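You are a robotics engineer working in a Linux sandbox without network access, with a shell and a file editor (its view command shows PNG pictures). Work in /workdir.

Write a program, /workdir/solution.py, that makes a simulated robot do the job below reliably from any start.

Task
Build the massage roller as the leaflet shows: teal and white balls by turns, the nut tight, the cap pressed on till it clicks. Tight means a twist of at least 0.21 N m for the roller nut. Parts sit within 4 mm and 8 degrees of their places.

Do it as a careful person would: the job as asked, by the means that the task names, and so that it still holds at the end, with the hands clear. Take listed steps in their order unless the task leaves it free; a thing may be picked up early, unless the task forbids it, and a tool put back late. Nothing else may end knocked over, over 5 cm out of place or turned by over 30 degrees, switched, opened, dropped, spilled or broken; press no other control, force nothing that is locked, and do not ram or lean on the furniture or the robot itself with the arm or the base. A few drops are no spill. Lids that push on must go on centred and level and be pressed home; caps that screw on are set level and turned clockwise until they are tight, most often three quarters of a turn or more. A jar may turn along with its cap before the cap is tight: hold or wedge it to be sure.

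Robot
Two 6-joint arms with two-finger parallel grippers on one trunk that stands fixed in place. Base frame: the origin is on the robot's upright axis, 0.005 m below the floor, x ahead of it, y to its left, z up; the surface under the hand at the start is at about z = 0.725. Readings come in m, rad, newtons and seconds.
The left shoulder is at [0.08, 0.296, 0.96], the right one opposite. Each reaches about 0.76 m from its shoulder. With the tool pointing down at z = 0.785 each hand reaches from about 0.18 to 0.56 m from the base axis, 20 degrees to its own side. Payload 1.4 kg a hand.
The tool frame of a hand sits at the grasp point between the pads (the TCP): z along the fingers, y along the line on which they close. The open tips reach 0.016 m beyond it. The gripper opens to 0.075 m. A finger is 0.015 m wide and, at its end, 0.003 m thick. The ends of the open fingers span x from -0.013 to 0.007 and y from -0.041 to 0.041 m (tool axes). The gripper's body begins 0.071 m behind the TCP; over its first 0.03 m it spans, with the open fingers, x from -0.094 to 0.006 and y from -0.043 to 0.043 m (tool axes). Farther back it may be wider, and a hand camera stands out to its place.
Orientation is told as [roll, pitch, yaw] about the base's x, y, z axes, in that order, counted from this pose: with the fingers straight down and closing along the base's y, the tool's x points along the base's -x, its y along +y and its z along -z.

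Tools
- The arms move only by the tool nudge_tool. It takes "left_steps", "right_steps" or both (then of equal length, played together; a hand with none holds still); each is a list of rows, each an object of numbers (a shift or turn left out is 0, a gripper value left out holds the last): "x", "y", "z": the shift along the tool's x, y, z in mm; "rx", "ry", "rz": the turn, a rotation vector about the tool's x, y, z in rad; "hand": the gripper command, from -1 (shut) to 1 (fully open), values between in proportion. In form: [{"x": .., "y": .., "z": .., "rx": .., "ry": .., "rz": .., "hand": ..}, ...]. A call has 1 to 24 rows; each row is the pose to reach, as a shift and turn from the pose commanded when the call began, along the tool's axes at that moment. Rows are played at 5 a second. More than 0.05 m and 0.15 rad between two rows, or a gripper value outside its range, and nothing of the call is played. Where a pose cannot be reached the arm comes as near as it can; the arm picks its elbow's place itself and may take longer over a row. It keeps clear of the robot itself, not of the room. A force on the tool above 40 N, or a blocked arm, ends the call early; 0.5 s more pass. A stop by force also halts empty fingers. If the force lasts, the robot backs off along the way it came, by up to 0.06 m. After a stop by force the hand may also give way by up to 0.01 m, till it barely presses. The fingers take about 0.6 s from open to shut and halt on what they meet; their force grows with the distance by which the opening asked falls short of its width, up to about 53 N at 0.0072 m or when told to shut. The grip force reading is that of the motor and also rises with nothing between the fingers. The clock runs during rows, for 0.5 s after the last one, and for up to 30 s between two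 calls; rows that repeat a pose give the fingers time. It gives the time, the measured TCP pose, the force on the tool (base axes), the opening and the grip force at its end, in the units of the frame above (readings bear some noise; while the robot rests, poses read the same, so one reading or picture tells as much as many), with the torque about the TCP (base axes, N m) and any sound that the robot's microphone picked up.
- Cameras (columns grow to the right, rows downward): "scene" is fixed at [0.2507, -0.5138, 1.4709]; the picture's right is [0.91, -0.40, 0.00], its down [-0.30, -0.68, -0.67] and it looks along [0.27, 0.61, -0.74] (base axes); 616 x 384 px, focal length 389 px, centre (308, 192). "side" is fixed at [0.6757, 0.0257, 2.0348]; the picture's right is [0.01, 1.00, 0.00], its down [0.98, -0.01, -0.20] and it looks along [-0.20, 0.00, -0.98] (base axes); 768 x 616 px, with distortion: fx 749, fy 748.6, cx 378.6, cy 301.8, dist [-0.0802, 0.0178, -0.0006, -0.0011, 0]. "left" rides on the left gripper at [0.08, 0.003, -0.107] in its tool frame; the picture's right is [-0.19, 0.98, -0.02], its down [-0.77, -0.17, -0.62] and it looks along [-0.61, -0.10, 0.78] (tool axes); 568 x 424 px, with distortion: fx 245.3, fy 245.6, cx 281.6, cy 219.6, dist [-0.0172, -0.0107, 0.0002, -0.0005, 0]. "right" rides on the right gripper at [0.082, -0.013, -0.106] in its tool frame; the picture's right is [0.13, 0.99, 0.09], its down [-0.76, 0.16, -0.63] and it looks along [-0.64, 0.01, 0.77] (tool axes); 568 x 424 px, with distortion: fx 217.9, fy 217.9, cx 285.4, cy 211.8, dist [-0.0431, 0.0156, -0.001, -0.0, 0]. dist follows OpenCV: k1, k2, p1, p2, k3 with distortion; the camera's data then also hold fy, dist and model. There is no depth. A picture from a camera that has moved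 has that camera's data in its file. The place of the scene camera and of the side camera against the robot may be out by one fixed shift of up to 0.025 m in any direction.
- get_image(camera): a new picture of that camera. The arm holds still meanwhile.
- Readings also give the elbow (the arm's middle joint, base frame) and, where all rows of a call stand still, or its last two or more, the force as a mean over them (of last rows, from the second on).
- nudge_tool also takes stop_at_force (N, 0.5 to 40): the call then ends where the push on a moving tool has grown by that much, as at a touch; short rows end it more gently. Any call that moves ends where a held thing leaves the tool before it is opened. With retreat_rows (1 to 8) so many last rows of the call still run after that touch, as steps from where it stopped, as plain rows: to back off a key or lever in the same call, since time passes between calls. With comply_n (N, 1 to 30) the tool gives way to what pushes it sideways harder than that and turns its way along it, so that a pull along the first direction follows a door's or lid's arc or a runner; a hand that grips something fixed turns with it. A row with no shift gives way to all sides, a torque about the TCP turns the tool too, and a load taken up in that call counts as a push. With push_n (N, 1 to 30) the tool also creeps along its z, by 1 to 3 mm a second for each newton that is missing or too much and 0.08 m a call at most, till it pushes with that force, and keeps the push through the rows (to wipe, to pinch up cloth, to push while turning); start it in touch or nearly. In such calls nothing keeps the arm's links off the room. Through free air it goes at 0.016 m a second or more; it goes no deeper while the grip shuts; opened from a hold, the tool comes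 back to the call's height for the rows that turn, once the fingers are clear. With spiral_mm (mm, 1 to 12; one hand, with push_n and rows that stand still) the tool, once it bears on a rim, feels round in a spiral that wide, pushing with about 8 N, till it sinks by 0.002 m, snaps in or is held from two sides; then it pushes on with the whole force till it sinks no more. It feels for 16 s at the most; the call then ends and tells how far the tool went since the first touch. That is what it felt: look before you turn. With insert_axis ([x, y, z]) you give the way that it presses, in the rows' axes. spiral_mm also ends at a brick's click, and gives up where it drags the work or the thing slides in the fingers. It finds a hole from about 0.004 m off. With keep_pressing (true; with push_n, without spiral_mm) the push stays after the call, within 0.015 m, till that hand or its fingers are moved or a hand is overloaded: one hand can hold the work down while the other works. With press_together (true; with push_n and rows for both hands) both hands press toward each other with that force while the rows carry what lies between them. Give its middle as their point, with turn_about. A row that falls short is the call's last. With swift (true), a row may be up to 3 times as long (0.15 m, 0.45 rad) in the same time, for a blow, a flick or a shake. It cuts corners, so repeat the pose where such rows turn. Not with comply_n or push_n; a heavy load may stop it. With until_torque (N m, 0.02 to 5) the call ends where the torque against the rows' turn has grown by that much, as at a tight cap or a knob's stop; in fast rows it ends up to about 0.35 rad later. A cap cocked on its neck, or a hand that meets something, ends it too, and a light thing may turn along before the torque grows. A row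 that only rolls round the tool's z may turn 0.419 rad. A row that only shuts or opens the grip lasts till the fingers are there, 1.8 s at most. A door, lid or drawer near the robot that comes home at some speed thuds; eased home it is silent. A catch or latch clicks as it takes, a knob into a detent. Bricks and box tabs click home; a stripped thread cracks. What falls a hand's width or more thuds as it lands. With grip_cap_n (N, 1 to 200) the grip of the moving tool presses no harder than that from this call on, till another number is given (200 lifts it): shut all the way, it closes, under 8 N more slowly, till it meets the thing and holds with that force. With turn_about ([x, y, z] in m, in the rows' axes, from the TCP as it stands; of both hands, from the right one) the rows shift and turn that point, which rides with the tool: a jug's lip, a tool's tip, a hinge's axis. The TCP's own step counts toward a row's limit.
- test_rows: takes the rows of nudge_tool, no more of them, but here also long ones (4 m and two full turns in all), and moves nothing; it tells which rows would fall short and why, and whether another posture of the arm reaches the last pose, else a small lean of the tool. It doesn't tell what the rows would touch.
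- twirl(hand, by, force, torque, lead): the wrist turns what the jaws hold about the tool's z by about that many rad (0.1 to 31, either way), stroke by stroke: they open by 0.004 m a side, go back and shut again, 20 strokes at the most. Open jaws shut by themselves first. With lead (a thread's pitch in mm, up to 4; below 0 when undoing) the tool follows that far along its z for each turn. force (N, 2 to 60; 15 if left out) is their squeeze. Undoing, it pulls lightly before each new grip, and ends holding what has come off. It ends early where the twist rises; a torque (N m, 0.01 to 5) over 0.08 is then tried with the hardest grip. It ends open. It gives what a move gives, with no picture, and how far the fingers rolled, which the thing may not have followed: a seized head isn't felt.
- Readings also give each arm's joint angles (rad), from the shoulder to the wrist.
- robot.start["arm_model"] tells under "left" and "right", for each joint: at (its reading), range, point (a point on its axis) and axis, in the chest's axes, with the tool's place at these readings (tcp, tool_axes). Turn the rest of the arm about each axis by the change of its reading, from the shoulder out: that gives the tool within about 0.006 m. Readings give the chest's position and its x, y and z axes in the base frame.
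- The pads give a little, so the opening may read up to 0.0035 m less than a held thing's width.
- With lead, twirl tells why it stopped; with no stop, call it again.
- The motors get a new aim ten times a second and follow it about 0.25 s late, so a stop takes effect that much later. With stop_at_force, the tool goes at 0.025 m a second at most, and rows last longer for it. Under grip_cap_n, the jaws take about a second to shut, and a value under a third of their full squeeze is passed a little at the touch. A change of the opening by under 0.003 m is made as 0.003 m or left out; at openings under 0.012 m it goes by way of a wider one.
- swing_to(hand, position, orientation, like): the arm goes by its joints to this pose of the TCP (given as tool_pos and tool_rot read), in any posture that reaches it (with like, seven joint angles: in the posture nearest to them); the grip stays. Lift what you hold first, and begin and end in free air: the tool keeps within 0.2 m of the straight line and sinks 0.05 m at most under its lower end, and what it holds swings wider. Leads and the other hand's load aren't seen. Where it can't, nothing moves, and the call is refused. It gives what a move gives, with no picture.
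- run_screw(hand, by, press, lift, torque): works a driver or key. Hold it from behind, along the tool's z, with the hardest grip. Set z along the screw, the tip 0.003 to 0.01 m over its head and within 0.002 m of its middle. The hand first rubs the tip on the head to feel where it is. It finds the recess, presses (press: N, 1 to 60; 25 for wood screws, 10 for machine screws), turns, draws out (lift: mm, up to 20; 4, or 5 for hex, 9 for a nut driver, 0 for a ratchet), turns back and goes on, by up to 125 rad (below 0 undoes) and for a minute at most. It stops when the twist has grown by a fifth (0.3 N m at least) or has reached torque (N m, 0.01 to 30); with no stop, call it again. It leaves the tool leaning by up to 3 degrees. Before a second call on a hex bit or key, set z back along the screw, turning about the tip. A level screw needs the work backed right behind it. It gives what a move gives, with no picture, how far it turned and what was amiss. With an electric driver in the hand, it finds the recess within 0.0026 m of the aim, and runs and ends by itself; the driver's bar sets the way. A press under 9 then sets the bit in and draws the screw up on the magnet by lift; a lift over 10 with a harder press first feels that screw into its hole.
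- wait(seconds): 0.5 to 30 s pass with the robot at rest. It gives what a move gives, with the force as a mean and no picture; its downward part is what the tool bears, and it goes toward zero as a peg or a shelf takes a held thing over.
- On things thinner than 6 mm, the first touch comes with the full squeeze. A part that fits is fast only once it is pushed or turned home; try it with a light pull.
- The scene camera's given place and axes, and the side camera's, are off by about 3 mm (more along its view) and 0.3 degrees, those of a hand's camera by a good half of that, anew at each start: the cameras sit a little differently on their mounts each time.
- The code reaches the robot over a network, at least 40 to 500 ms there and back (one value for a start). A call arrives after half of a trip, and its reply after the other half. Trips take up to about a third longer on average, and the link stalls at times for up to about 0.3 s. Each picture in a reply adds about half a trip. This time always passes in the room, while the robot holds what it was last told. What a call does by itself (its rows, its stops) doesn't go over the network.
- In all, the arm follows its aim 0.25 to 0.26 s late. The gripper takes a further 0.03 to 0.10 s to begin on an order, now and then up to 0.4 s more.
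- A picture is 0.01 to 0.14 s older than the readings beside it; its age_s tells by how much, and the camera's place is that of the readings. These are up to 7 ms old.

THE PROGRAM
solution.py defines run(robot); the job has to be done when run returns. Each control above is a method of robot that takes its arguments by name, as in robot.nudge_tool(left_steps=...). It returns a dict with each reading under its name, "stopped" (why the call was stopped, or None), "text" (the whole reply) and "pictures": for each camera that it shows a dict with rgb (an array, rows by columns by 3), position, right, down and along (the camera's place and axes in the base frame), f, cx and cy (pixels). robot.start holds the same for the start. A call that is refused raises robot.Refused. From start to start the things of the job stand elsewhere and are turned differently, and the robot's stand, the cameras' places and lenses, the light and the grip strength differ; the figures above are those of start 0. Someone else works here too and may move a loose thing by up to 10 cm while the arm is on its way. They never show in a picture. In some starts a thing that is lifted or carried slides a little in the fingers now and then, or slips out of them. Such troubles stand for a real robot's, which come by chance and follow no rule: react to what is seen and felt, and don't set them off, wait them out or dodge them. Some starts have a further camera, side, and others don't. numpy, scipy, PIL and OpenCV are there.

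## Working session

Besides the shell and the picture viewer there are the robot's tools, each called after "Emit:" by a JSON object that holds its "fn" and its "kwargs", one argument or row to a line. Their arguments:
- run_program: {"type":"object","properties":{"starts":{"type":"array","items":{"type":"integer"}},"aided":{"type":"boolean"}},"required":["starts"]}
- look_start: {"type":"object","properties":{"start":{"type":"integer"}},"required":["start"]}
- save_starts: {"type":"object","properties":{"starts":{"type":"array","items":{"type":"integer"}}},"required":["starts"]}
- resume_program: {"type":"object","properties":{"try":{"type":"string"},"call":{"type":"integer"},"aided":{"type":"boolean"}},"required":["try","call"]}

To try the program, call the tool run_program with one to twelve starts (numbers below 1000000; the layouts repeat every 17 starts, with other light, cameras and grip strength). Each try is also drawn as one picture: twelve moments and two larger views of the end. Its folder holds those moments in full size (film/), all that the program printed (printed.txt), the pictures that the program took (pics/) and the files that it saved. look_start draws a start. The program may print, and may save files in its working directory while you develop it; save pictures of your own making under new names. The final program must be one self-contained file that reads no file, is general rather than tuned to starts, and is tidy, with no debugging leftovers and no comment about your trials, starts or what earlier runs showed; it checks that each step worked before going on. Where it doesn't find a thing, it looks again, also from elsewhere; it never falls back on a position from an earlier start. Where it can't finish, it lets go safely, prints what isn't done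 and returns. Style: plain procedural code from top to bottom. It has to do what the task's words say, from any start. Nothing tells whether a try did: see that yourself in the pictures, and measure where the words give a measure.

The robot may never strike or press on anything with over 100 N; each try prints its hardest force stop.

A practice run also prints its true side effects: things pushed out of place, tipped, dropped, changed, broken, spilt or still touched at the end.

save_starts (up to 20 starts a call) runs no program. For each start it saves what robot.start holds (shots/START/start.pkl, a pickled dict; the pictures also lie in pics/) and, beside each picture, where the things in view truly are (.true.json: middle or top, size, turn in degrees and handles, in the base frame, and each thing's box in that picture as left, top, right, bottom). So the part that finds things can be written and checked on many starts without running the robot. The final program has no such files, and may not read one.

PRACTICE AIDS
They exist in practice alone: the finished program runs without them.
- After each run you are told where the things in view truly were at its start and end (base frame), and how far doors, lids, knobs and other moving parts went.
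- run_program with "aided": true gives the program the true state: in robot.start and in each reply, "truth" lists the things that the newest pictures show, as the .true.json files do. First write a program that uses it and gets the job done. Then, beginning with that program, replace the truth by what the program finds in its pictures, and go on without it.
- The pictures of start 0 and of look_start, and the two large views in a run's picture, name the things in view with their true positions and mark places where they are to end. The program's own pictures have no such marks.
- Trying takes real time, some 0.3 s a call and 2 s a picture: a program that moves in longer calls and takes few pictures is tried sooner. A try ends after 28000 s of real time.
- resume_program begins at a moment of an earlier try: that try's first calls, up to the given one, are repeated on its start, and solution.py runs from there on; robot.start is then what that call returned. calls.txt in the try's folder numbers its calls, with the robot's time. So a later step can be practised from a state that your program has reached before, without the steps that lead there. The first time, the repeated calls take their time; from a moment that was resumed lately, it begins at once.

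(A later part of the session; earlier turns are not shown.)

```bash
cd /workdir && cat src/40_arms.py src/45_look.py src/47_space.py src/50_motion.py src/60_survey.py
```

```text
# ---------------------------------------------------------------- where the hands truly are

# How far each of an arm's errors may go: its base and its camera (shift, turn), then for each
# joint the offset, the sag per N m and the play.
ERROR_SPREAD = np.r_[np.repeat([15, 0.01, 0.1], [3, 2, 1]), np.repeat([0.7, 0.002], 3),
                     np.repeat([0.05, 0.005, 0.002], 6)]
READING_SPREAD = np.repeat([0.1, 8e-4, 8e-4], [3, 3, 6])


def make_arm(robot, hand):
    start, side = robot.start, 1 if hand == "left" else -1
    model = start["arm_model"][hand]
    picture = start["pictures"].get(hand) or robot.get_image(camera=hand)["pictures"][hand]
    arm = {"robot": robot, "hand": hand, "side": side, "range": np.array(model["range"])[JOINTS].T,
           "shoulder": 1000 * np.array(start["chest position"]) + (60, 300 * side, 0),
           "axes": np.eye(3)[[2, 1, 1, 1, 0, 2]] * (-side, 1, -side),
           "mount": inverse(read_pose(start, hand)) @ make_view(picture)["read"],
           "base": pose(np.eye(3), -BOARD_LEVEL * UP),
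           "errors": np.zeros(30), "sightings": [], "offset": np.zeros(6),
           "aim": np.array(model["at"])[JOINTS], "held": None, "press": 0.0,
           "drag": vec((0, 2, 5, 0, 0, 0), (0, -2, -5, 0, 0, 0)) / 1000}
    take_reading(arm, start)
    return arm


def take_reading(arm, reply):
    hand = arm["hand"]
    q = np.array(reply[hand + "_joint angles"])[JOINTS]
    T, axes, points = chain(arm, q)
    miss = np.r_[difference(T, read_pose(reply, hand)), np.zeros(6)]
    J = np.vstack([jacobian(axes, points, T[:3, 3]), np.eye(6)])
    arm["q"] = q + np.linalg.lstsq(J / READING_SPREAD[:, None], miss / READING_SPREAD, rcond=None)[0]
    arm["gap"], arm["reply"] = 1000 * reply[hand + "_finger_gap"], reply


def joint_loads(arm, q, strain):
    return np.array([np.ones(6), weight_torques(arm, q), np.tanh(strain / 0.003)])


def true_chain(arm, q, loads=None):
    """Tool pose, joint axes and joint points that truly go with these readings (board frame)."""
    loads = joint_loads(arm, q, np.zeros(6)) if loads is None else loads
    base = changed(arm["base"], arm["errors"][:6])
    T, axes, points = chain(arm, q + (arm["errors"][12:].reshape(3, 6) * loads).sum(0))
    return base @ T, axes @ base[:3, :3].T, apply(base, points)


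def tool_at(arm, q):
    return changed(true_chain(arm, q)[0], arm["offset"])


def tool_now(arm):
    return tool_at(arm, arm["q"])


def held_parts(cell):
    return [{"kind": arm["held"]["kind"], "T": tool_now(arm) @ arm["held"]["grip"]}
            for arm in cell["arms"] if arm["held"]]


def camera_mount(arm):
    return changed(arm["mount"], arm["errors"][6:12])


def calibrate(arm, view):
    """Adds a located picture to the arm's sightings and fits the arm's errors to them all."""
    q = arm["q"]
    spread = 4 * np.linalg.inv(view["certainty"]) + np.diag(np.repeat([0.4, 0.0012], 3) ** 2)
    others = [s for s in arm["sightings"] if norm(s[0] - q) > 0.12]
    latest = (q, joint_loads(arm, q, q - arm["aim"]), view["T"], np.linalg.inv(spread))
    arm["sightings"] = others[:8] + others[8:][-30:] + [latest]
    for _ in range(3 if len(others) < 6 else 1):
        H, g = np.diag(ERROR_SPREAD ** -2.0), -arm["errors"] / ERROR_SPREAD ** 2
        for q, loads, seen, weight in arm["sightings"]:
            tool, axes, points = true_chain(arm, q, loads)
            camera = tool @ camera_mount(arm)
            by_base = np.eye(6)
            by_base[:3, 3:] = np.cross(np.eye(3), camera[:3, 3] - arm["base"][:3, 3]).T
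            by_joint = jacobian(axes, points, camera[:3, 3])
            J = np.hstack([by_base, np.kron(np.eye(2), tool[:3, :3])] + [by_joint * load for load in loads])
            H, g = H + J.T @ weight @ J, g + J.T @ weight @ difference(camera, seen)
        arm["errors"] = arm["errors"] + np.linalg.solve(H, g)


def reach(arm, goal, spare=0.06):
    """The joint readings at which the tool truly has the goal pose; None if it is out of reach."""
    true = joints_for(arm, inverse(changed(arm["base"], arm["errors"][:6])) @ changed(goal, -arm["offset"]), spare)
    if true is None:
        return None
    q = true - arm["errors"][12:18]
    q = q - arm["errors"][18:24] * weight_torques(arm, q)
    return q if ((q > arm["range"][0] + spare) & (q < arm["range"][1] - spare)).all() else None


# ---------------------------------------------------------------- looking

def mask_arms(cell, view, T):
    """Marks the pixels that the arms cover for a camera at T."""
    cube = vec(*itertools.product((-1, 1), repeat=3))
    view["free"][:] = 1
    for arm in cell["arms"]:
        tool, points = tool_now(arm), true_chain(arm, arm["q"])[2]
        own = view["camera"] == arm["hand"]
        tool = T @ inverse(camera_mount(arm)) if own else tool
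        bodies = [apply(tool, corners) for corners in hand_corners(arm["gap"])]
        if not own:
            bodies.append(apply(tool @ arm["mount"], 18 * cube - 10 * UP))
            bodies += [np.vstack([a + 32 * cube, b + 32 * cube]) for a, b in zip(points[1:], points[2:])]
        for body in bodies:
            body = np.linspace(body[:, None], body, 4).reshape(-1, 3)
            body = body[unit(apply(inverse(T), body))[:, 2] > 0.3]
            if len(body) > 2:
                cv2.fillConvexPoly(view["free"], cv2.convexHull(np.int32(project(view, body, T).round())), 0)
    view["free"] = cv2.erode(view["free"], np.ones((5, 5)))


def take_picture(cell, camera):
    return dict(make_view(cell["robot"].get_image(camera=camera)["pictures"][camera]), camera=camera)


def look(cell, arm):
    """A picture from a hand's camera with its true pose, which corrects where the hand is taken to be."""
    view = take_picture(cell, arm["hand"])
    modelled = true_chain(arm, arm["q"])[0]
    guess, new = modelled @ camera_mount(arm), len(arm["sightings"]) < 5
    mask_arms(cell, view, guess)
    score = track_board(view, bright_spots(view), guess, (8, 8, 5, 3, 2) if new else (4, 3, 2))
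    if new:
        searched = dict(view)
        searched["score"] = search_board(searched)
        if searched["score"] > score:
            view, score = searched, searched["score"]
    view["score"] = score
    if score > 130:
        if not arm["sightings"]:
            board = view["read"] @ inverse(view["T"])
            arm["base"] = inverse(pose(rot(rotvec(board[:3, :3]) * UP), board[:3, 3]))
        calibrate(arm, view)
    elif new:
        return None
    modelled = true_chain(arm, arm["q"])[0]
    guess, certainty = modelled @ camera_mount(arm), view["certainty"] / 4
    trust = np.diag(np.repeat([1.2, 0.003], 3) ** -2.0)
    view["T"] = changed(guess, np.linalg.solve(certainty + trust, certainty @ difference(guess, view["T"])))
    arm["offset"] = difference(modelled, view["T"] @ inverse(camera_mount(arm)))
    return view


def look_from_above(cell):
    """A picture from the scene camera with its true pose; None if too little of the board shows."""
    view = take_picture(cell, "scene")
    guesses = [cell["scene"]] if "scene" in cell else [
        changed(arm["base"], arm["errors"][:6]) @ view["read"] for arm in cell["arms"]]
    mask_arms(cell, view, guesses[0])
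    spots = bright_spots(view)
    fits = [(track_board(view, spots, guess, (12, 12, 8, 8, 5, 3, 2)[-3 * len(guesses) - 1:]), view["T"])
            for guess in guesses]
    view["score"], view["T"] = max(fits, key=lambda fit: fit[0])
    if view["score"] < 250:
        return None
    cell["scene"] = view["T"]
    mask_arms(cell, view, view["T"])
    return view


# ---------------------------------------------------------------- keeping clear

FIXTURES = np.vstack([np.c_[PEGS - 3 * UP, np.full(len(PEGS), 4.5)], np.c_[SOCKETS - 7 * UP, np.full(4, 9.5)],
                      [(x, y, FOOT_TOP - 5, 5.5) for x in range(-50, 51, 10) for y in range(-50, 51, 10)
                       if np.hypot(x, y) > DRUM_RADIUS]])
# Spheres round a hand, in tool axes: good enough for the other arm to keep away from.
HAND_BEADS = vec(*[(x, side * y, z, radius) for side in (-1, 1) for x, y, z, radius in (
    (0, 12, 0, 18), (0, 36, 0, 18), (-14, 30, -32, 32), (-18, 30, -72, 38), (-68, 22, -86, 36), (-44, 0, -125, 44))])


def link_beads(arm, q):
    """Spheres round an arm's links, its camera and the camera's stalk."""
    T, _, points = true_chain(arm, q)
    joints = np.c_[points[1:], (55, 52, 45, 44, 44)]
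    stalk = np.linspace((*apply(T @ arm["mount"], -12 * UP), 21), (*apply(T, -100 * UP), 12), 6)
    return np.vstack([np.linspace(a, b, count) for a, b, count in zip(joints, joints[1:], (5, 8, 3, 2))] + [stalk])


def arm_beads(arm, q):
    return np.vstack([link_beads(arm, q), np.c_[apply(true_chain(arm, q)[0], HAND_BEADS[:, :3]), HAND_BEADS[:, 3]]])


def everything_but(cell, part):
    return [other for other in cell["fitted"] + cell["loose"] if other is not part]


def obstacles(cell, arm, without=None):
    """Spheres round everything that this arm has to keep off; the other arm gets a wide berth."""
    other = arm["other"]
    return np.vstack([FIXTURES, arm_beads(other, other["q"]) + (0, 0, 0, 30)]
                     + [beads_at(part["kind"], part["T"]) for part in everything_but(cell, without)])


def hand_spacing(T, gap, spheres):
    """The least gap between a hand at T and these spheres."""
    p = apply(inverse(T), spheres[:, :3])
    near = norm(p - (-35, 0, -65)) < spheres[:, 3] + 135
    p, radii = p[near], spheres[near, 3]
    mirrored = np.c_[p[:, 0], np.abs(p[:, 1]) - gap / 2, p[:, 2]]
    return min(((points @ planes[:, :3].T + planes[:, 3]).max(1) - radii).min(initial=40)
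               for points, bodies in ((mirrored, FINGER), (p, PALM)) for _, planes in bodies)


def elbow_room(points, radii):
    """How far spheres stay from the leaflet behind the board and, if they can, from the mat's sides."""
    x, y, z = points.T
    beside = np.max([MAT[2] + 25 - np.abs(y), z - 80, -50 - x], 0) - radii
    return np.minimum(BOARD[1] + 15 + z / 4 - x - radii, beside.clip(2)).min()


def clearance(arm, q, gap, spheres, held=None):
    """How far an arm, and what it carries, stays from everything; the fingertips may near the ground."""
    T, bodies = true_chain(arm, q)[0], link_beads(arm, q)
    if held:
        bodies = np.vstack([bodies, beads_at(held["kind"], T @ held["grip"])])
    return min(hand_spacing(T, gap, spheres), spacing(bodies, spheres),
               (bodies[:, 2] - bodies[:, 3] - ground_level(bodies)).min(),
               elbow_room(bodies[:, :3], bodies[:, 3]), elbow_room(apply(T, np.vstack(hand_corners(gap))), 0))


# ---------------------------------------------------------------- moving

def hold_here(arm):
    """Makes the place where the arm has come to rest its aim."""
    hand, reply = arm["hand"], arm["reply"]
    arm["aim"], arm["press"] = arm["q"], 0.0
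    T = forward(arm, arm["aim"])
    try:
        take_reading(arm, arm["robot"].swing_to(
            hand=hand, position=(T[:3, 3] / 1000).tolist(), like=list(reply[hand + "_joint angles"]),
            orientation=Rotation.from_matrix(T[:3, :3] @ FINGERS_DOWN).as_euler("xyz").tolist()))
    except arm["robot"].Refused:
        pass


def send(arm, targets, gap=None, **options):
    """Plays joint aims as rows; False if the call was stopped or fell short."""
    aims = []
    for before, q in zip([arm["aim"]] + targets, targets):
        change = difference(forward(arm, before), forward(arm, q))
        aims += list(np.linspace(before, q, int(max(norm(change[:3]) / 46, norm(change[3:]) / 0.14)) + 2)[1:])
    for first in range(0, len(aims), 24):
        batch, origin = aims[first:first + 24], inverse(forward(arm, arm["aim"]))
        changes = [difference(np.eye(4), origin @ forward(arm, q)).tolist() for q in batch]
        rows = [dict(zip(("x", "y", "z", "rx", "ry", "rz"), change)) for change in changes]
        if gap is not None:
            rows[0]["hand"] = float(gap) / 37.5 - 1
        reply = arm["robot"].nudge_tool(**{arm["hand"] + "_steps": rows}, **options)
        take_reading(arm, reply)
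        arm["aim"] = batch[-1]
        if reply["stopped"] or "out of reach" in reply["text"]:
            take_reading(arm["other"], reply)
            hold_here(arm)
            hold_here(arm["other"])
            return False
    return True


def lead(arm, q, way):
    """How far each joint's aim has to run ahead to move it that way, against friction, load and press."""
    T, axes, points = chain(arm, q)
    weight = WEIGHTS.get(arm["held"]["kind"], 0.15) if arm["held"] else 0
    spot = apply(T, arm["held"]["grip"][:3, 3] if arm["held"] else FINGERTIPS)
    load = (weight - arm["press"]) * jacobian(axes, points, spot)[2]
    friction = FRICTION[0] + FRICTION[1] * np.abs(weight_torques(arm, q) - load / 1000)
    return way * (friction + np.where(way < 0, *arm["drag"])) + load / STIFFNESS


def follow(arm, path, rest=3, gap=None, free=True, **options):
    """Runs the joints along a path. From a path through free air, it learns their friction."""
    ways = np.clip(np.diff([arm["q"]] + path, axis=0) * len(path) / 0.001, -1, 1)
    aims = [q + lead(arm, q, way) for q, way in zip(path, ways)]
    lately = path[-1] - ([arm["q"]] + path)[-6:][0]
    arrived = send(arm, aims + aims[-1:] * rest, gap, **options)
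    if arrived and free and rest >= 3:
        for j in np.nonzero((lately * ways[-1] > 0.02) & (np.abs(ways[-1]) == 1))[0]:
            arm["drag"][int(ways[-1, j] > 0), j] += 0.3 * np.clip((path[-1] - arm["q"])[j] * ways[-1, j], -0.008, 0.008)
    return arrived


def eased(count):
    """Shares of a way that takes count full steps, with shorter steps at both ends."""
    steps = np.r_[0.5, np.ones(max(int(count), 0)), 0.5, 0.15]
    return np.cumsum(steps) / steps.sum()


def joint_path(arm, q0, q1):
    change = difference(forward(arm, q0), forward(arm, q1))
    count = max(norm(change[:3]) / 32, norm(change[3:]) / 0.11, np.abs(q1 - q0).max() / 0.14)
    return [q0 + share * (q1 - q0) for share in eased(count)]


def travel(cell, arm, q, gap=None):
    """Takes an arm through free air to these joint angles, bending its path round what is in the way."""
    if q is None:
        return False
    spheres, start, random = obstacles(cell, arm), arm["q"], np.random.default_rng(0)
    width = max(arm["gap"], gap or 0)
    ends = [clearance(arm, end, width, spheres, arm["held"]) for end in (start, q)]
    shares = np.linspace(0, 1, len(joint_path(arm, start, q)) + 6)[1:-1]
    needed = np.min([ends[0] - 1 + 30 * shares, ends[1] - 1 + 30 * (1 - shares)], 0).clip(None, 22)
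    best = (-99, None)
    for size in np.linspace(0, 0.7, 70):
        bend = size * random.normal(size=6) * (0.5, 1, 1, 0.7, 0.3, 0)
        path = start + np.outer(shares, q - start) + np.outer(np.sin(np.pi * shares), bend)
        if ((path > arm["range"][0]) & (path < arm["range"][1])).all():
            spare = min(clearance(arm, p, width, spheres, arm["held"]) - need for p, need in zip(path, needed))
            best = max(best, (spare - 5 * size, bend), key=lambda option: option[0])
            if spare >= 0:
                break
    if best[0] < -14:
        return False
    middle, arm["offset"] = (start + q) / 2 + best[1], np.zeros(6)
    shares = eased(2 * max(len(joint_path(arm, middle, end)) - 2.5 for end in (start, q)))
    return follow(arm, list(start + np.outer(shares, q - start) + np.outer(np.sin(np.pi * shares), best[1])), 4, gap)


def slide(arm, goal, step=12, **options):
    """Moves the tool to the goal on a straight line, by so many mm a row."""
    start = tool_now(arm)
    change = difference(start, goal)
    path = [reach(arm, changed(start, share * change), 0.01)
            for share in eased(max(norm(change[:3]), 150 * norm(change[3:])) / step)]
    return all(q is not None for q in path) and follow(arm, path, **options)


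def nudge_joints(arm, change, rest=3, **options):
    """Turns some joints by a little and lets the others rest in their friction."""
    way = np.sign(change)
    at_ease = arm["q"] + lead(arm, arm["q"], 0 * way)
    needed, strain = arm["q"] + lead(arm, arm["q"], way) - at_ease, arm["aim"] - at_ease
    aim = at_ease + np.where(strain * way > 0.8 * needed * way, strain, needed) * np.abs(way)
    return send(arm, [aim + share * change for share in [0.5] + [1] * (rest + 1)], **options)


def spot_slopes(arm, spot):
    """Where a spot that rides with the tool is, and how each joint shifts it."""
    place, (_, axes, points) = apply(tool_now(arm), spot), true_chain(arm, arm["q"])
    return place, jacobian(axes, points, place)[:3]


def trim(arm, spot, target, tolerance, on_arc=False):
    """Brings a spot that rides with the tool over the target, by the wrist, which moves most finely.

    With on_arc it ends where lowering the shoulder alone will take it to the target.
    """
    for _ in range(5):
        place, J = spot_slopes(arm, spot)
        down = J[:, 1] / J[2, 1] if on_arc else UP
        level = (np.eye(3) - np.outer(down, UP))[:2]
        miss, wrist = level @ (target - place), level @ J[:, 3:5]
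        note('  trim', miss, (arm['aim'] - arm['q']) * 1e3)
        if norm(miss) < tolerance:
            return True
        change = np.linalg.lstsq(wrist, miss, rcond=0.1)[0]
        change *= np.abs(change) * norm(wrist.T) > 0.5 * tolerance
        if not nudge_joints(arm, np.r_[0, 0, 0, change.clip(-0.04, 0.04), 0]):
            break
    return False


def set_gap(arm, gap):
    """Opens or shuts the fingers with the arm at ease."""
    return nudge_joints(arm, np.zeros(6), 1, gap=gap)


def lift(arm, by):
    """Raises the tool by so much, or as far as it goes."""
    for height in np.linspace(by, 5, 10):
        goal = shifted(tool_now(arm), height * UP)
        if reach(arm, goal, 0.015) is not None:
            return slide(arm, goal)
    return False


def push_of(arm):
    """Roughly how hard the shoulder presses the tool down, beyond its friction, in N."""
    strain = arm["aim"] - arm["q"] - lead(arm, arm["q"], np.ones(6))
    return strain[1] * STIFFNESS[1] / -spot_slopes(arm, 0 * UP)[1][2, 1]


def sink(arm, spot, level, force):
    """Lowers a spot to this level by the shoulder, the other joints giving way; False if it bears on something."""
    for _ in range(20):
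        place, J = spot_slopes(arm, spot)
        note('  sink', place, round(push_of(arm), 1), ((arm['aim'] - arm['q']) * 1e3).round())
        if place[2] < level + 0.7:
            return True
        step = np.clip(place[2] - level, 2.5, 5)
        if push_of(arm) > force or not nudge_joints(arm, vec(0, -step / J[2, 1], 0, 0, 0, 0), 1):
            break
    return False


def feel_round(arm, spot, smallest, largest):
    """Circles a spot that bears on a rim ever more widely, by the wrist, so that it can drop in."""
    angles = np.arange(1, 17) * np.pi / 4
    sways = np.linspace(smallest, largest, 16)[:, None] * np.c_[np.cos(angles), np.sin(angles)]
    turns = np.pad(sways @ np.linalg.pinv(spot_slopes(arm, spot)[1][:2, 3:5], 0.2).T, ((0, 0), (3, 1)))
    ways = np.sign(np.diff(turns, axis=0, prepend=0))
    return send(arm, list(arm["aim"] + turns + ways * FRICTION[0]) + [arm["aim"]] * 2)


def press(arm, force):
    """Makes the arm bear straight down with this force from now on, by what it holds or by its fingertips."""
    before = lead(arm, arm["q"], np.zeros(6))
    rows, arm["press"] = int(abs(force - arm["press"]) / 3) + 2, force
    aim = arm["aim"] + lead(arm, arm["q"], np.zeros(6)) - before
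    return send(arm, list(np.linspace(arm["aim"], aim, rows)[1:]) + [aim])


# ---------------------------------------------------------------- the survey

# Poses of the left hand, mirrored for the right: x and y in the base frame, height, yaw, pitch.
HOME = (280, 400, 200, -0.5, 0.0)
FIRST_LOOKS = [(370, 200, 240, -0.4, 0.0), (340, 140, 250, 0.0, 0.0), (400, 260, 240, -0.7, 0.1)]
SURVEY = [(400, 270, 200, -0.9, 0.1), (450, 170, 210, 0.0, 0.2), (350, 130, 190, 0.6, 0.0),
          (270, 60, 190, -0.2, 0.0), (280, 290, 160, 0.0, 0.0), (380, 330, 150, -0.6, 0.45)]


def posture(arm, place):
    x, y, height, yaw, pitch = place
    goal = arm["base"] @ pose(tilted(arm["side"] * yaw, pitch), (x, arm["side"] * y, 0))
    goal[2, 3] = height
    return reach(arm, goal, 0.04)


def visit(arm, place):
    """Takes an empty hand that is above all parts to one of these poses."""
    q = posture(arm, place)
    return q is not None and follow(arm, joint_path(arm, arm["q"], q), 4, 1)


def find_board(cell):
    for arm in sorted(cell["arms"], key=lambda arm: abs(tool_now(arm)[1, 3])):
        visit(arm, FIRST_LOOKS[0])
    for arm in cell["arms"]:
        for place in FIRST_LOOKS:
            visit(arm, place)
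            if look(cell, arm):
                break
    return all(arm["sightings"] for arm in cell["arms"])


def park(cell):
    """Takes both hands out to their own sides, the one farther from the roller first."""
    for arm in sorted(cell["arms"], key=lambda arm: -norm(tool_now(arm)[:2, 3])):
        q = posture(arm, HOME)
        if q is not None and norm(q - arm["q"]) > 0.1 and travel(cell, arm, q):
            hold_here(arm)


def survey(cell):
    """Looks the board over, each time from other places, and notes where the base and the loose parts are."""
    views, random = [], np.random.default_rng(cell["surveys"])
    for arm in cell["arms"]:
        park(cell)
        for place in SURVEY:
            q = posture(arm, place + min(cell["surveys"], 1) * random.uniform(-1, 1, 5) * (35, 35, 10, 0.3, 0.1))
            if q is not None and clearance(arm, q, 1, obstacles(cell, arm)) > 1 and travel(cell, arm, q, 1):
                views.append(look(cell, arm))
    park(cell)
    cell["surveys"] += 1
    views = [view for view in views + [look_from_above(cell)] if view]
    if views:
        layers = {z: edge_map(views, z) for z in MAP_LEVELS}
        found = find_base(cell, views, likely_poses(layers, "base")[:6])
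        cell["loose"] = find_parts(views, layers, cell["fitted"]) if found else []
    note('SURVEY', len(views), len(cell['loose']), [(p['kind'][:2], *p['T'][:3, 3].round().astype(int).tolist(), round(p['T'][2, 2], 1), round(p['support'], 2)) for p in cell['loose']])
    return views
```

```bash
cd /workdir && cat src/65_plan.py
```

```text
# ---------------------------------------------------------------- choosing a hand and a grip

# Where along its axis a part is gripped, how wide it is there, and the hand's best pitch against it.
GRIPS = {"rod": (43, 8, 1.05), "teal ball": (0, 30.4, 0.45), "white ball": (0, 30.4, 0.45), "disc": (0, 23.6, 0.4),
         "washer": (0, 21.2, 0.3), "nut": (0, 29.5, 0.4), "cap": (0, 17, 0.4)}
SPARE_GAP = 15          # by how much the fingers open wider than what they go round
HEADINGS = np.arange(-np.pi, np.pi, np.pi / 20)


def bottom(kind):
    return SHAPES[kind]["solids"][0][1]


def grip_pose(part, R):
    """The tool pose with axes R that has the part as deep in the fingers as the ground allows."""
    height, width, _ = GRIPS[part["kind"]]
    spot = apply(part["T"], height * UP)
    tips = vec(*itertools.product((-3, 7), np.array((-0.5, 0.5)) * (width + SPARE_GAP + 6), [15.5]))
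    floor = spot[2] - 6.2 if part["kind"] == "disc" else TABLE_Z
    for depth in np.arange(3, 16.1, 0.5):
        T = pose(R, spot - R @ (depth / 4 - 1.5, 0, depth))
        ends = apply(T, tips)
        if (ends[:, 2] > np.maximum(ground_level(ends), floor) + (16 - depth) / 4).all():
            return T
    return None


def unease(arm, q, room):
    """What speaks against a posture: little room round it, a stretched elbow, joints near their ends."""
    spare = np.minimum(q - arm["range"][0], arm["range"][1] - q)
    return (7 / (room + 1)) ** 2 + ((0.12 / spare) ** 2).sum() + (q[4] - np.pi / 2) ** 2 + 8 * max(q[2] - 2.2, 0) ** 2


def ways_to_take(cell, arm, part, pitches):
    """The ways in which a hand can take a loose part, by its pitch against the part's axis."""
    spheres, width = obstacles(cell, arm, part), GRIPS[part["kind"]][1]
    ends = [part["T"]]
    if part["kind"] not in ("disc", "nut", "cap") and part["T"][2, 2] < 0.7:
        ends.append(part["T"] @ pose(FINGERS_DOWN, 0))
    ways = []
    for T, pitch, yaw in itertools.product(ends, pitches, HEADINGS):
        R = T[:3, :3] @ tilted(yaw, pitch)
        if R[2, 2] > -0.15 or reach(arm, pose(R, apply(T, GRIPS[part["kind"]][0] * UP)), 0.01) is None:
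            continue
        tool = grip_pose(dict(part, T=T), R)
        q = None if tool is None else reach(arm, tool)
        if q is None or reach(arm, shifted(tool, 50 * UP)) is None:
            continue
        room = min(clearance(arm, q, width + SPARE_GAP, spheres), hand_spacing(tool, width, spheres) + 2)
        if room > 0.5:
            grip = inverse(tool) @ T
            depth = apply(grip, GRIPS[part["kind"]][0] * UP)[2]
            ways.append({"arm": arm, "part": part, "pitch": pitch, "yaw": yaw, "tool": tool, "grip": grip,
                         "cost": unease(arm, q, room) + depth / 8})
    return ways


def ways_to_fit(cell, arm, seat, pitch, spheres):
    """The headings at which a hand of this pitch can fit a part, and how low it can follow it."""
    _, width, best_pitch = GRIPS[seat["kind"]]
    resting = {"kind": seat["kind"], "T": resting_pose(seat["kind"], np.eye(3))}
    gripping = grip_pose(resting, tilted(0, pitch))
    entry = seat["mouth"] - bottom(seat["kind"]) - seat["place"][2]
    ways = []
    for yaw in [] if gripping is None else HEADINGS:
        tool = cell["fitted"][0]["T"] @ pose(rot(yaw * UP), seat["place"]) @ inverse(resting["T"]) @ gripping
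        q = reach(arm, shifted(tool, (entry + 25) * UP))
        if q is None:
            continue
        options = []
        for drop in np.arange(0, entry - 9, 6) if "ball" in seat["kind"] else [5]:
            low = reach(arm, shifted(tool, drop * UP))
            if low is not None and hand_spacing(shifted(tool, drop * UP), width, spheres) > 1:
                room = clearance(arm, low, width + 5, spheres)
                options += [(unease(arm, q, room / 1.5) + drop / 40, drop)] * int(room > 1.5)
        if options:
            cost, drop = min(options)
            ways.append({"seat": seat, "heading": yaw, "drop": drop, "cost": cost + 6 * (pitch - best_pitch) ** 2})
    return ways


def plan(cell, seats):
    """The best way to take a loose part straight to one of these seats, or None."""
    plans = []
    for arm in cell["arms"]:
        arm["offset"], spheres, fits = np.zeros(6), obstacles(cell, arm), {}
        for part in cell["loose"]:
            fitting = [k for k, seat in enumerate(seats) if seat["kind"] == part["kind"]]
            steepest = 1.0 if part["T"][2, 2] > 0.95 and part["kind"] != "rod" else 1.5
            for take in ways_to_take(cell, arm, part, np.arange(0.15, steepest, 0.15)) if fitting else []:
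                for k in fitting:
                    if (k, take["pitch"]) not in fits:
                        fits[k, take["pitch"]] = ways_to_fit(cell, arm, seats[k], take["pitch"], spheres)
                    plans += [{**take, **fit, "cost": take["cost"] + fit["cost"]} for fit in fits[k, take["pitch"]]
                              if part["kind"] != "disc" or abs(wrap(fit["heading"] - take["yaw"], np.pi / 2)) < 0.01]
    return min(plans, key=lambda way: way["cost"], default=None)


def way_to_set_down(arm, kind, grip, spheres, random):
    """A free spot, picked at random, where a part in this grip can be set down upright or on its side."""
    spot, pitch = random.uniform((-145, -225, 0), (40, 225, 0)), np.arctan2(-grip[0, 2], -grip[2, 2])
    upright = kind != "rod" and abs(pitch) < 1.1
    heading = np.arctan2(*(spot - apply(arm["base"], arm["shoulder"]))[1::-1]) + random.normal()
    R = tilted(heading, pitch if upright else pitch - np.sign(pitch) * np.pi / 2)
    T = shifted(resting_pose(kind, R @ grip[:3, :3]), spot)
    tool = T @ inverse(grip)
    q = reach(arm, tool)
    if q is None or reach(arm, shifted(tool, 40 * UP)) is None or spacing(beads_at(kind, T), spheres) < 9:
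        return None
    room = clearance(arm, q, GRIPS[kind][1] + SPARE_GAP, spheres)
    if room < 1.5 or apply(tool, FINGER[0][0])[:, 2].min() < -3:
        return None
    return {"rest": T, "cost": unease(arm, q, room) + 3 * (not upright)}


def plan_relay(cell, seats):
    """A way to set a part down elsewhere, or turned over, so that it can be taken to its seat from there."""
    random, plans, tried = np.random.default_rng(cell["surveys"]), [], 0
    takes = [take for arm in cell["arms"] for part in cell["loose"] if any(s["kind"] == part["kind"] for s in seats)
             for take in ways_to_take(cell, arm, part, np.arange(-3.0, 3.2, 0.15))]
    for take in random.choice(takes, 3000) if takes else []:
        arm, part = take["arm"], take["part"]
        put = way_to_set_down(arm, part["kind"], take["grip"], obstacles(cell, arm, part), random)
        if put:
            onward = plan(dict(cell, fitted=everything_but(cell, part), loose=[dict(part, T=put["rest"])]), seats)
            plans += [{**take, **put, "cost": take["cost"] + put["cost"] + onward["cost"]}] if onward else []
            tried += 1
        if len(plans) == 25 or tried == 120:
            break
    return min(plans, key=lambda way: way["cost"], default=None)


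def plan_strokes(cell, nut):
    """The hand, its pitch and the headings between which it can turn the nut farthest in one stroke."""
    options = []
    for arm, pitch in itertools.product(cell["arms"], (0.3, 0.45, 0.6, 0.75, 0.9, 1.05)):
        spheres, costs = obstacles(cell, arm, nut), []
        for heading in HEADINGS:
            tool = grip_pose(nut, tilted(heading, pitch))
            q = reach(arm, tool)
            free = q is not None and reach(arm, shifted(tool, 15 * UP)) is not None
            room = clearance(arm, q, GRIPS["nut"][1] + SPARE_GAP, spheres) if free else 0
            costs.append(unease(arm, q, room + 5) if room > 1.5 else np.inf)
        for first, count in itertools.product(range(len(HEADINGS) - 15), (5, 10, 15)):
            cost = max(costs[first:first + count + 1]) + 45 / count + 2 * pitch
            options.append((cost, {"arm": arm, "pitch": pitch, "from": HEADINGS[first + count], "to": HEADINGS[first]}))
    cost, strokes = min(options, key=lambda option: option[0])
    return strokes if cost < np.inf else None


def watch_posture(cell, arm, target, sweep=()):
    """Joint angles from which this arm sees the target from another side than the working hand does.

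    It keeps clear of the other arm as that rises, sinks and goes through the postures in sweep.
    """
    worker = arm["other"]
    spheres = np.vstack([obstacles(cell, arm)] + [arm_beads(worker, worker["q"]) + (0, 0, z, 30) for z in (-60, 30)]
                        + [arm_beads(worker, q) + (0, 0, -30, 40) for q in sweep])
    own_ray = target - (tool_now(worker) @ worker["mount"])[:3, 3]
    askew = worker["held"] and worker["held"]["kind"] == "cap"      # square from the side, a finger hides it
    ring = circle(target + 3 * UP, UP, 7, 8)
    options = []
    for yaw, dip, pitch, far in itertools.product(HEADINGS, (0.55, 0.75), (0.2, 0.45, 0.7), (215, 240, 265, 290, 320, 360)):
        R = tilted(yaw, pitch)
        eye = target - far * rot(yaw * UP) @ (np.cos(dip), 0, -np.sin(dip))
        square = abs(np.sin((yaw - np.arctan2(own_ray[1], own_ray[0])) * (2 if askew else 1)))
        q = reach(arm, pose(R, eye - R @ arm["mount"][:3, 3])) if square > 0.5 and 0.9 < dip + pitch < 1.3 else None
        room = -1 if q is None else clearance(arm, q, 75, spheres)
        if room > 14:
            hidden = np.any([hides(SHAPES[part["kind"]], part["T"], ring, eye, 1) for part in cell["fitted"]], 0)
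            options.append((unease(arm, q, room - 10) + (far / 150 / square) ** 2 + 12 * hidden.mean(), q))
    return min(options, key=lambda option: option[0], default=(0, None))[1]
```

```bash
cd /workdir && cat src/70_skills.py
```

```text
# ---------------------------------------------------------------- taking a part and setting it down

def holding(arm):
    """Whether the fingers stand as far apart as the part is wide that they should hold."""
    return arm["held"] is not None and -5 < arm["gap"] - GRIPS[arm["held"]["kind"]][1] < 1.5


def let_go(arm, spare=6):
    """Opens the fingers a little and draws the hand straight up."""
    press(arm, 0) if arm["press"] else None
    set_gap(arm, max(arm["gap"] + 1.5, 10) + spare)
    arm["held"] = None
    lift(arm, np.clip(195 - tool_now(arm)[2, 3], 40, 110))


def pick_up(cell, way):
    """Takes a loose part, looking at it anew on the way down; False if it isn't there or isn't held."""
    arm, part = way["arm"], way["part"]
    kind, others, T = part["kind"], everything_but(cell, part), way["tool"] @ way["grip"]
    if not travel(cell, arm, reach(arm, shifted(way["tool"], 50 * UP), 0.02), GRIPS[kind][1] + SPARE_GAP):
        return False
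    for height in (50, 28, 0):
        views = [look(cell, arm)]
        seen, support = fit_shape(views, SHAPES[kind], T, shifts(1.5, 1.5, 0.4), others)
        note('pick', height, support, seen[:3, 3] - T[:3, 3], views[0]['score'], has_colour(views, kind, seen))
        if support < (0.33 if height else 0.2):
            lift(arm, 60 - height)
            return False
        T = seen
        goal = T @ inverse(way["grip"])
        if height == 50:
            slide(arm, shifted(goal, 28 * UP), 8)
        elif height == 28:
            trim(arm, 0 * UP, goal[:3, 3], 2.5)
            slide(arm, goal, 8)
            trim(arm, 0 * UP, goal[:3, 3], 1.5)
    set_gap(arm, 0)
    arm["held"] = {"kind": kind, "grip": inverse(tool_now(arm)) @ T}
    note('gap', arm['gap'], arm['held']['grip'][:3, 3] - way['grip'][:3, 3])
    arm["held"]["grip"][1, 3] -= apply(arm["held"]["grip"], GRIPS[kind][0] * UP)[1]
    if not holding(arm):
        let_go(arm)
        return False
    cell["loose"] = [other for other in cell["loose"] if other is not part]
    lift(arm, 70)
    return holding(arm)


def see_held(cell, arm, views):
    """Measures how the part sits in the fingers, where it may have slid; False if it doesn't show."""
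    tool, held = tool_now(arm), arm["held"]
    shape, guess = SHAPES[held["kind"]], tool @ held["grip"]
    firm = np.vstack([shifts(1.2, 1.2, 1.0), tilts(0.02), turn(UP, 0.03)])
    swing = np.r_[np.cross(tool[:3, 1], -GRIPS[held["kind"]][0] * guess[:3, 2]), tool[:3, 1]]
    slid = np.vstack([shifts(3, 0.7, 3) @ np.kron(np.eye(2), tool[:3, :3].T), (0.04 if held["kind"] == "rod" else 0.12) * swing])
    T, support = fit_shape(views, shape, guess, firm, cell["fitted"])
    other, better = fit_shape(views, shape, fit_shape(views, shape, guess, slid, cell["fitted"])[0], firm, cell["fitted"])
    note('  held', support, difference(guess, T) * (1, 1, 1, 1e3, 1e3, 1e3), 'wide', better - support, (difference(T, other) * (1, 1, 1, 1e3, 1e3, 1e3)).round(), [int(v['score']) for v in views])
    if better > support + 0.05:
        note('SLID', better, support, difference(held['grip'], inverse(tool) @ other))
        T, support = other, better
    if support > 0.25:
        held["grip"] = inverse(tool) @ T
    return support > 0.25


def tool_for(arm, T):
    """The tool pose that brings the held part to T."""
    return T @ inverse(arm["held"]["grip"])


def set_down(cell, arm, rest=None):
    """Sets the held part down at rest, or else on a free spot, and lets go of it."""
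    kind, grip = arm["held"]["kind"], arm["held"]["grip"]
    if rest is None:
        spheres, random = obstacles(cell, arm), np.random.default_rng(cell["surveys"])
        ways = [way_to_set_down(arm, kind, grip, spheres, random) for _ in range(800)]
        rest = min(filter(None, ways), key=lambda way: way["cost"], default={}).get("rest")
    note('SET DOWN', rest is not None and rest[:3, 2:].T.ravel())
    if rest is None or not travel(cell, arm, reach(arm, shifted(tool_for(arm, rest), 35 * UP), 0.01)):
        return False
    look(cell, arm)
    slide(arm, shifted(tool_for(arm, rest), 5 * UP), 6)
    sink(arm, grip[:3, 3], rest[2, 3] - 0.5, 2)
    let_go(arm, 10)
    return True


# ---------------------------------------------------------------- fitting a part

def look_with_both(cell):
    return [look(cell, arm) for arm in cell["arms"]]


def lower_end(arm):
    return apply(arm["held"]["grip"], bottom(arm["held"]["kind"]) * UP)


def see_mouth(cell, views, seat):
    """Where a part enters its seat: the top of a hole, of a rod, which may lean, or of the post."""
    find_base(cell, views)
    host, mouth = cell["fitted"][0], vec(*seat["place"][:2], seat["mouth"])
    freedom = np.vstack([shifts(0.5, 0.5, 0.3), tilts(0.004)])
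    if "ball" in seat["kind"]:
        top = apply(host["T"], mouth)
        host = min((part for part in cell["fitted"] if part["kind"] == "rod"), key=lambda rod: norm(rod["T"][:3, 3] - top))
        mouth, freedom = 53 * UP, vec((0.9, 0, 0, 0, 0.02, 0), (0, 0.9, 0, -0.02, 0, 0), (0, 0, 0.4, 0, 0, 0))
    others = [part for part in cell["fitted"] if part is not host] + held_parts(cell)
    return apply(fit_shape(views, SHAPES[host["kind"]], host["T"], freedom, others)[0], mouth)


def line_up(cell, arm, seat):
    """Brings the held part's lower end over the seat, as both cameras see it; returns the mouth, or None."""
    tolerance = 1.3 if seat["kind"] == "rod" else 0.6
    for _ in range(3):
        views = look_with_both(cell)
        if not see_held(cell, arm, views):
            return None
        mouth = see_mouth(cell, views, seat)
        before = spot_slopes(arm, lower_end(arm))[0]
        trim(arm, lower_end(arm), mouth, tolerance, True)
        note('trimmed by', spot_slopes(arm, lower_end(arm))[0] - before, 'over', before[2] - mouth[2], 'mouth', mouth)
        if norm(spot_slopes(arm, lower_end(arm))[0] - before) < 2.5 * tolerance:
            break
    return mouth


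def sink_in(arm, level):
    """Lowers the held part's end to this level, feeling for the hole if it comes to bear on its rim."""
    for sway in ((1.2, 3), (3, 5)):
        if sink(arm, lower_end(arm), level, 2.3):
            return True
        note('FEEL', sway, spot_slopes(arm, lower_end(arm))[0])
        feel_round(arm, lower_end(arm), *sway)
    return sink(arm, lower_end(arm), level, 4)


def enter(cell, way):
    """Starts the held part on its seat: into its hole, or over its rod or the post."""
    arm, seat = way["arm"], way["seat"]
    watcher, entry = arm["other"], seat["mouth"] - bottom(seat["kind"]) - seat["place"][2]
    if not travel(cell, arm, reach(arm, tool_for(arm, over_seat(cell, way, entry + 25)), 0.01)):
        return False
    travel(cell, watcher, watch_posture(cell, watcher, over_seat(cell, way, seat["mouth"] - seat["place"][2])[:3, 3]), 75)
    for _ in range(6):
        views = look_with_both(cell)
        if not (holding(arm) and see_held(cell, arm, views) and find_base(cell, views)):
            return False
        slide(arm, tool_for(arm, over_seat(cell, way, entry + 7)), 5)
        mouth = line_up(cell, arm, seat)
        if mouth is not None and sink_in(arm, mouth[2] - 6.5) and holding(arm):
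            see_held(cell, arm, look_with_both(cell))
            miss = spot_slopes(arm, lower_end(arm))[0] - mouth
            note('entered', miss)
            if norm(miss[:2]) < 5 and miss[2] < -4:
                return True
        note('RETRY', spot_slopes(arm, lower_end(arm))[0], mouth)
        lift(arm, seat["mouth"] + 22 - spot_slopes(arm, lower_end(arm))[0][2])
    return False


def over_seat(cell, way, height):
    """The pose of a part that is this high over its seat."""
    return cell["fitted"][0]["T"] @ pose(rot((way["heading"] - way["yaw"]) * UP), way["seat"]["place"] + height * UP)


def lower(cell, way):
    """Guides a part that has entered down to its seat; a ball slides the last of the way by itself."""
    arm, kind = way["arm"], way["seat"]["kind"]
    end = way["drop"] if "ball" in kind else 0
    level = way["seat"]["place"][2] + bottom(kind) + end
    if spot_slopes(arm, lower_end(arm))[0][2] > level + 12:
        slide(arm, tool_for(arm, over_seat(cell, way, 17 if kind == "disc" else way["drop"] + 2)), 6, free=False)
    for twist in (0.06, -0.06, 0.12, -0.12, 0) if kind == "disc" else ():
        if sink(arm, lower_end(arm), level + 3, 3):
            break
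        note('TWIST', twist)
        slide(arm, tool_for(arm, changed(over_seat(cell, way, 6), turn(UP, twist)[0])), 3, free=False)
    sink(arm, lower_end(arm), level + 1.5, 3)
    return kind != "disc" or spot_slopes(arm, lower_end(arm))[0][2] < level + 5


def press_till_click(arm):
    """Presses harder and harder, rocking a little toward the end, and listens for the cap's click."""
    heard = ""
    for force in range(5, 33, 3):
        pressing = press(arm, force)
        heard = arm["reply"]["text"]
        if pressing and force > 24:
            pressing = feel_round(arm, FINGERTIPS, 1, 3)
            heard += arm["reply"]["text"]
        note('  press', force, spot_slopes(arm, FINGERTIPS)[0], arm['reply'][arm['hand'] + '_force'], arm['gap'])
        if "snap" in heard or "click" in heard or not pressing:
            break
    press(arm, 0)
    heard += arm["reply"]["text"]
    return "snap" in heard or "click" in heard


def sits(cell, views, way):
    """Whether the pictures show the part on its seat."""
    find_base(cell, views)
    kind, seated = way["seat"]["kind"], over_seat(cell, way, 0)
    T, support = fit_shape(views, SHAPES[kind], seated, shifts(1.2, 1.2, 1.2), cell["fitted"])
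    note('SITS', kind, support, T[:3, 3] - seated[:3, 3])
    return support > 0.35 and norm(T[:3, 3] - seated[:3, 3]) < 3


def fit_part(cell, way):
    """Takes a part to its seat and lets go of it there; True if it is then seen to sit."""
    arm, kind = way["arm"], way["seat"]["kind"]
    if not (pick_up(cell, way) and enter(cell, way)):
        return False
    if not lower(cell, way):
        note('NOT DOWN')
    clicked = kind == "cap" and press_till_click(arm)
    let_go(arm)
    if not (sits(cell, look_with_both(cell), way) or sits(cell, survey(cell), way)):
        return False
    cell["fitted"].append({"kind": kind, "T": over_seat(cell, way, 0), "clicked": clicked})
    return True


# ---------------------------------------------------------------- tightening the nut

TIGHT = 0.4             # N m beyond the twist of the nut running free; 0.21 are asked for
HOLD_DOWN = 16          # N with which the hand presses on the nut, so that the base doesn't turn along


def round_post(arm, nut, pitch, start, end, step):
    """The postures that take a hand, with its fingers about the nut, from one heading to another."""
    headings = np.linspace(start, end, int(abs(end - start) / step) + 2)[1:]
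    path = [reach(arm, grip_pose(nut, tilted(heading, pitch)), 0.01) for heading in headings]
    return [q for q in path if q is not None]


def heading_of(arm):
    x, y = tool_now(arm)[:2, 1]
    return np.arctan2(-x, y)


def see_nut(cell, drop):
    """Measures the nut's place on the post, where it should have come down by drop."""
    views = look_with_both(cell)
    find_base(cell, views)
    *others, nut = cell["fitted"]
    guess = shifted(nut["T"], -min(drop, nut["T"][2, 3] - NUT_DOWN) * UP)
    T, support = fit_shape(views, SHAPES["nut"], guess, shifts(0.5, 0.5, 0.7), others)
    note('NUT', T[:3, 3], support)
    nut["T"][2, 3] = T[2, 3]
    return nut


def stroke(arm, nut, strokes, twists):
    """Grips the nut and turns it clockwise a little at a time; returns how far the twist has risen."""
    set_gap(arm, 0)
    arm["held"] = {"kind": "nut", "grip": inverse(tool_now(arm)) @ nut["T"]}
    heading, risen = heading_of(arm), 0.0
    going = holding(arm) and press(arm, HOLD_DOWN)
    while going and heading > strokes["to"] + 0.05 and risen < TIGHT:
        snug = len(twists) > 5 and twists[-1] - np.median(twists) > 0.1
        end = max(heading - (0.1 if snug else 0.4), strokes["to"])
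        path = round_post(arm, nut, strokes["pitch"], heading, end, 0.04 if snug else 0.11)
        going, heading = bool(path) and follow(arm, path, 1, free=False), end
        twists.append(arm["reply"][arm["hand"] + "_moment"][2])
        risen = twists[-1] - np.median(twists)
        note('  turn', round(heading_of(arm), 2), twists[-1], arm['reply'][arm['hand'] + '_force'], (tool_now(arm) @ arm['held']['grip'])[:3, 3] - nut['T'][:3, 3], arm['gap'])
        going = going and not (snug and min(twists[-4:]) > np.median(twists) + 0.1 and twists[-1] < twists[-4] + 0.1)
    press(arm, 0)
    set_gap(arm, GRIPS["nut"][1] + SPARE_GAP)
    arm["held"] = None
    return risen


def tighten_nut(cell):
    """Runs the nut down stroke by stroke; True once it is tight and is seen to lie on the washer."""
    park(cell)
    nut = cell["fitted"][-1]
    strokes = plan_strokes(cell, nut)
    if strokes is None:
        return False
    arm, pitch, twists, turned = strokes["arm"], strokes["pitch"], [], 0.0
    note('STROKES', arm['hand'], pitch, strokes['from'], strokes['to'])
    watcher, middle = arm["other"], tilted((strokes["from"] + strokes["to"]) / 2, pitch)
    if not travel(cell, arm, reach(arm, shifted(grip_pose(nut, middle), 40 * UP), 0.01), GRIPS["nut"][1] + SPARE_GAP):
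        return False
    sweep = round_post(arm, nut, pitch, strokes["from"] + 0.3, strokes["to"], 0.3)
    travel(cell, watcher, watch_posture(cell, watcher, nut["T"][:3, 3] + 3 * UP, sweep), 75)
    look(cell, arm)
    slide(arm, grip_pose(nut, middle), 8)
    tight = False
    while not tight and len(twists) < 220:
        heading = heading_of(arm)
        back = np.pi / 4 * np.floor((strokes["from"] + 0.15 - heading) / (np.pi / 4))
        path = round_post(arm, nut, pitch, heading, heading + back, 0.12)
        if not (path and follow(arm, path)):
            break
        nut, count = see_nut(cell, THREAD_PITCH * turned / (2 * np.pi)), len(twists)
        trim(arm, 0 * UP, grip_pose(nut, tool_now(arm)[:3, :3])[:3, 3], 1.2)
        mark(cell, 'stroke')
        tight = stroke(arm, nut, strokes, twists) >= TIGHT
        turned = heading + back - heading_of(arm)
        if len(twists) == count:
            break
    lift(arm, 45)
    return tight and see_nut(cell, THREAD_PITCH * turned / (2 * np.pi))["T"][2, 3] < NUT_DOWN + 1.5


# ---------------------------------------------------------------- pressing the cap on

def press_cap(cell):
    """Sets the shut fingertips on the middle of the cap and presses it home; True if it clicks."""
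    park(cell)
    top, options = apply(cell["fitted"][-1]["T"], 8 * UP), []
    for arm, pitch, heading in itertools.product(cell["arms"], (0.3, 0.45, 0.6, 0.75, 0.9), HEADINGS):
        R = tilted(heading, pitch)
        q = reach(arm, pose(R, top + 25 * UP - R @ FINGERTIPS))
        room = 0 if q is None else clearance(arm, q, 1, obstacles(cell, arm))
        options += [(unease(arm, q, room) + pitch, arm, q, R)] if room > 10 else []
    _, arm, above, R = min(options, key=lambda option: option[0], default=(0, arm, None, None))
    for _ in range(4):
        if not travel(cell, arm, above, 0):
            break
        find_base(cell, [look(cell, arm)])
        top = apply(cell["fitted"][-1]["T"], 8 * UP)
        slide(arm, pose(R, top + 8 * UP - R @ FINGERTIPS), 5)
        look(cell, arm)
        trim(arm, FINGERTIPS, top, 0.8, True)
        bears = not sink(arm, FINGERTIPS, top[2] - 7, 2)
        note('ON CAP', arm['hand'], np.arccos(-R[2, 2]), bears, spot_slopes(arm, FINGERTIPS)[0] - top)
        clicked = bears and norm((spot_slopes(arm, FINGERTIPS)[0] - top)[:2]) < 2.5 and press_till_click(arm)
        lift(arm, 25)
        if clicked:
            return True
    return False


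# ---------------------------------------------------------------- the job

def free_hands(cell):
    """Sets down whatever a hand still holds."""
    for arm in cell["arms"]:
        if arm["held"] and arm["gap"] > 3:
            travel(cell, arm["other"], posture(arm["other"], HOME))
            if not set_down(cell, arm):
                let_go(arm)
        arm["held"] = None


def fill_seats(cell, seats):
    """Fits a part to each of these seats; after any mishap it looks the board over again."""
    seats, mishaps = list(seats), 0
    while seats and mishaps < 8:
        park(cell)
        cell['seats'] = seats; mark(cell, 'part')
        way = plan(cell, seats) or plan_relay(cell, seats)
        note('PLAN', way and (way['arm']['hand'], way['part']['kind'], way['part']['T'][:3, 3], way['part']['T'][2, 2], way['seat']['place'] if 'seat' in way else way['rest'][:3, 2:].T.ravel(), vec(way['pitch'], way['yaw'], way.get('heading', 9), way.get('drop', 0), way['cost'])))
        if way and "seat" in way and fit_part(cell, way):
            seats = [seat for seat in seats if seat is not way["seat"]]
            continue
        if way and "rest" in way and pick_up(cell, way):
            set_down(cell, way["arm"], way["rest"])
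        note('MISHAP')
        mishaps += 1
        free_hands(cell)
        survey(cell)
    return not seats


def build(cell, undone):
    """Goes through the leaflet's steps, striking each off the list as it is done."""
    if not find_board(cell):
        return
    survey(cell)
    for name in list(undone):
        cell['undone'] = undone
        if not fill_seats(cell, STEPS[name]):
            return
        if name == "the nut" and not tighten_nut(cell):
            return
        if name == "the cap" and not (cell["fitted"][-1]["clicked"] or press_cap(cell)):
            return
        undone.remove(name)


def run(robot):
    left, right = make_arm(robot, "left"), make_arm(robot, "right")
    left["other"], right["other"] = right, left
    cell = {"robot": robot, "arms": [left, right], "surveys": 0,
            "fitted": [{"kind": "base", "T": np.eye(4)}], "loose": []}
    undone = list(STEPS)
    build(cell, undone)
    free_hands(cell)
    park(cell)
    print("Not done: " + ", ".join(undone) + "." if undone else "The massage roller is built.")
```

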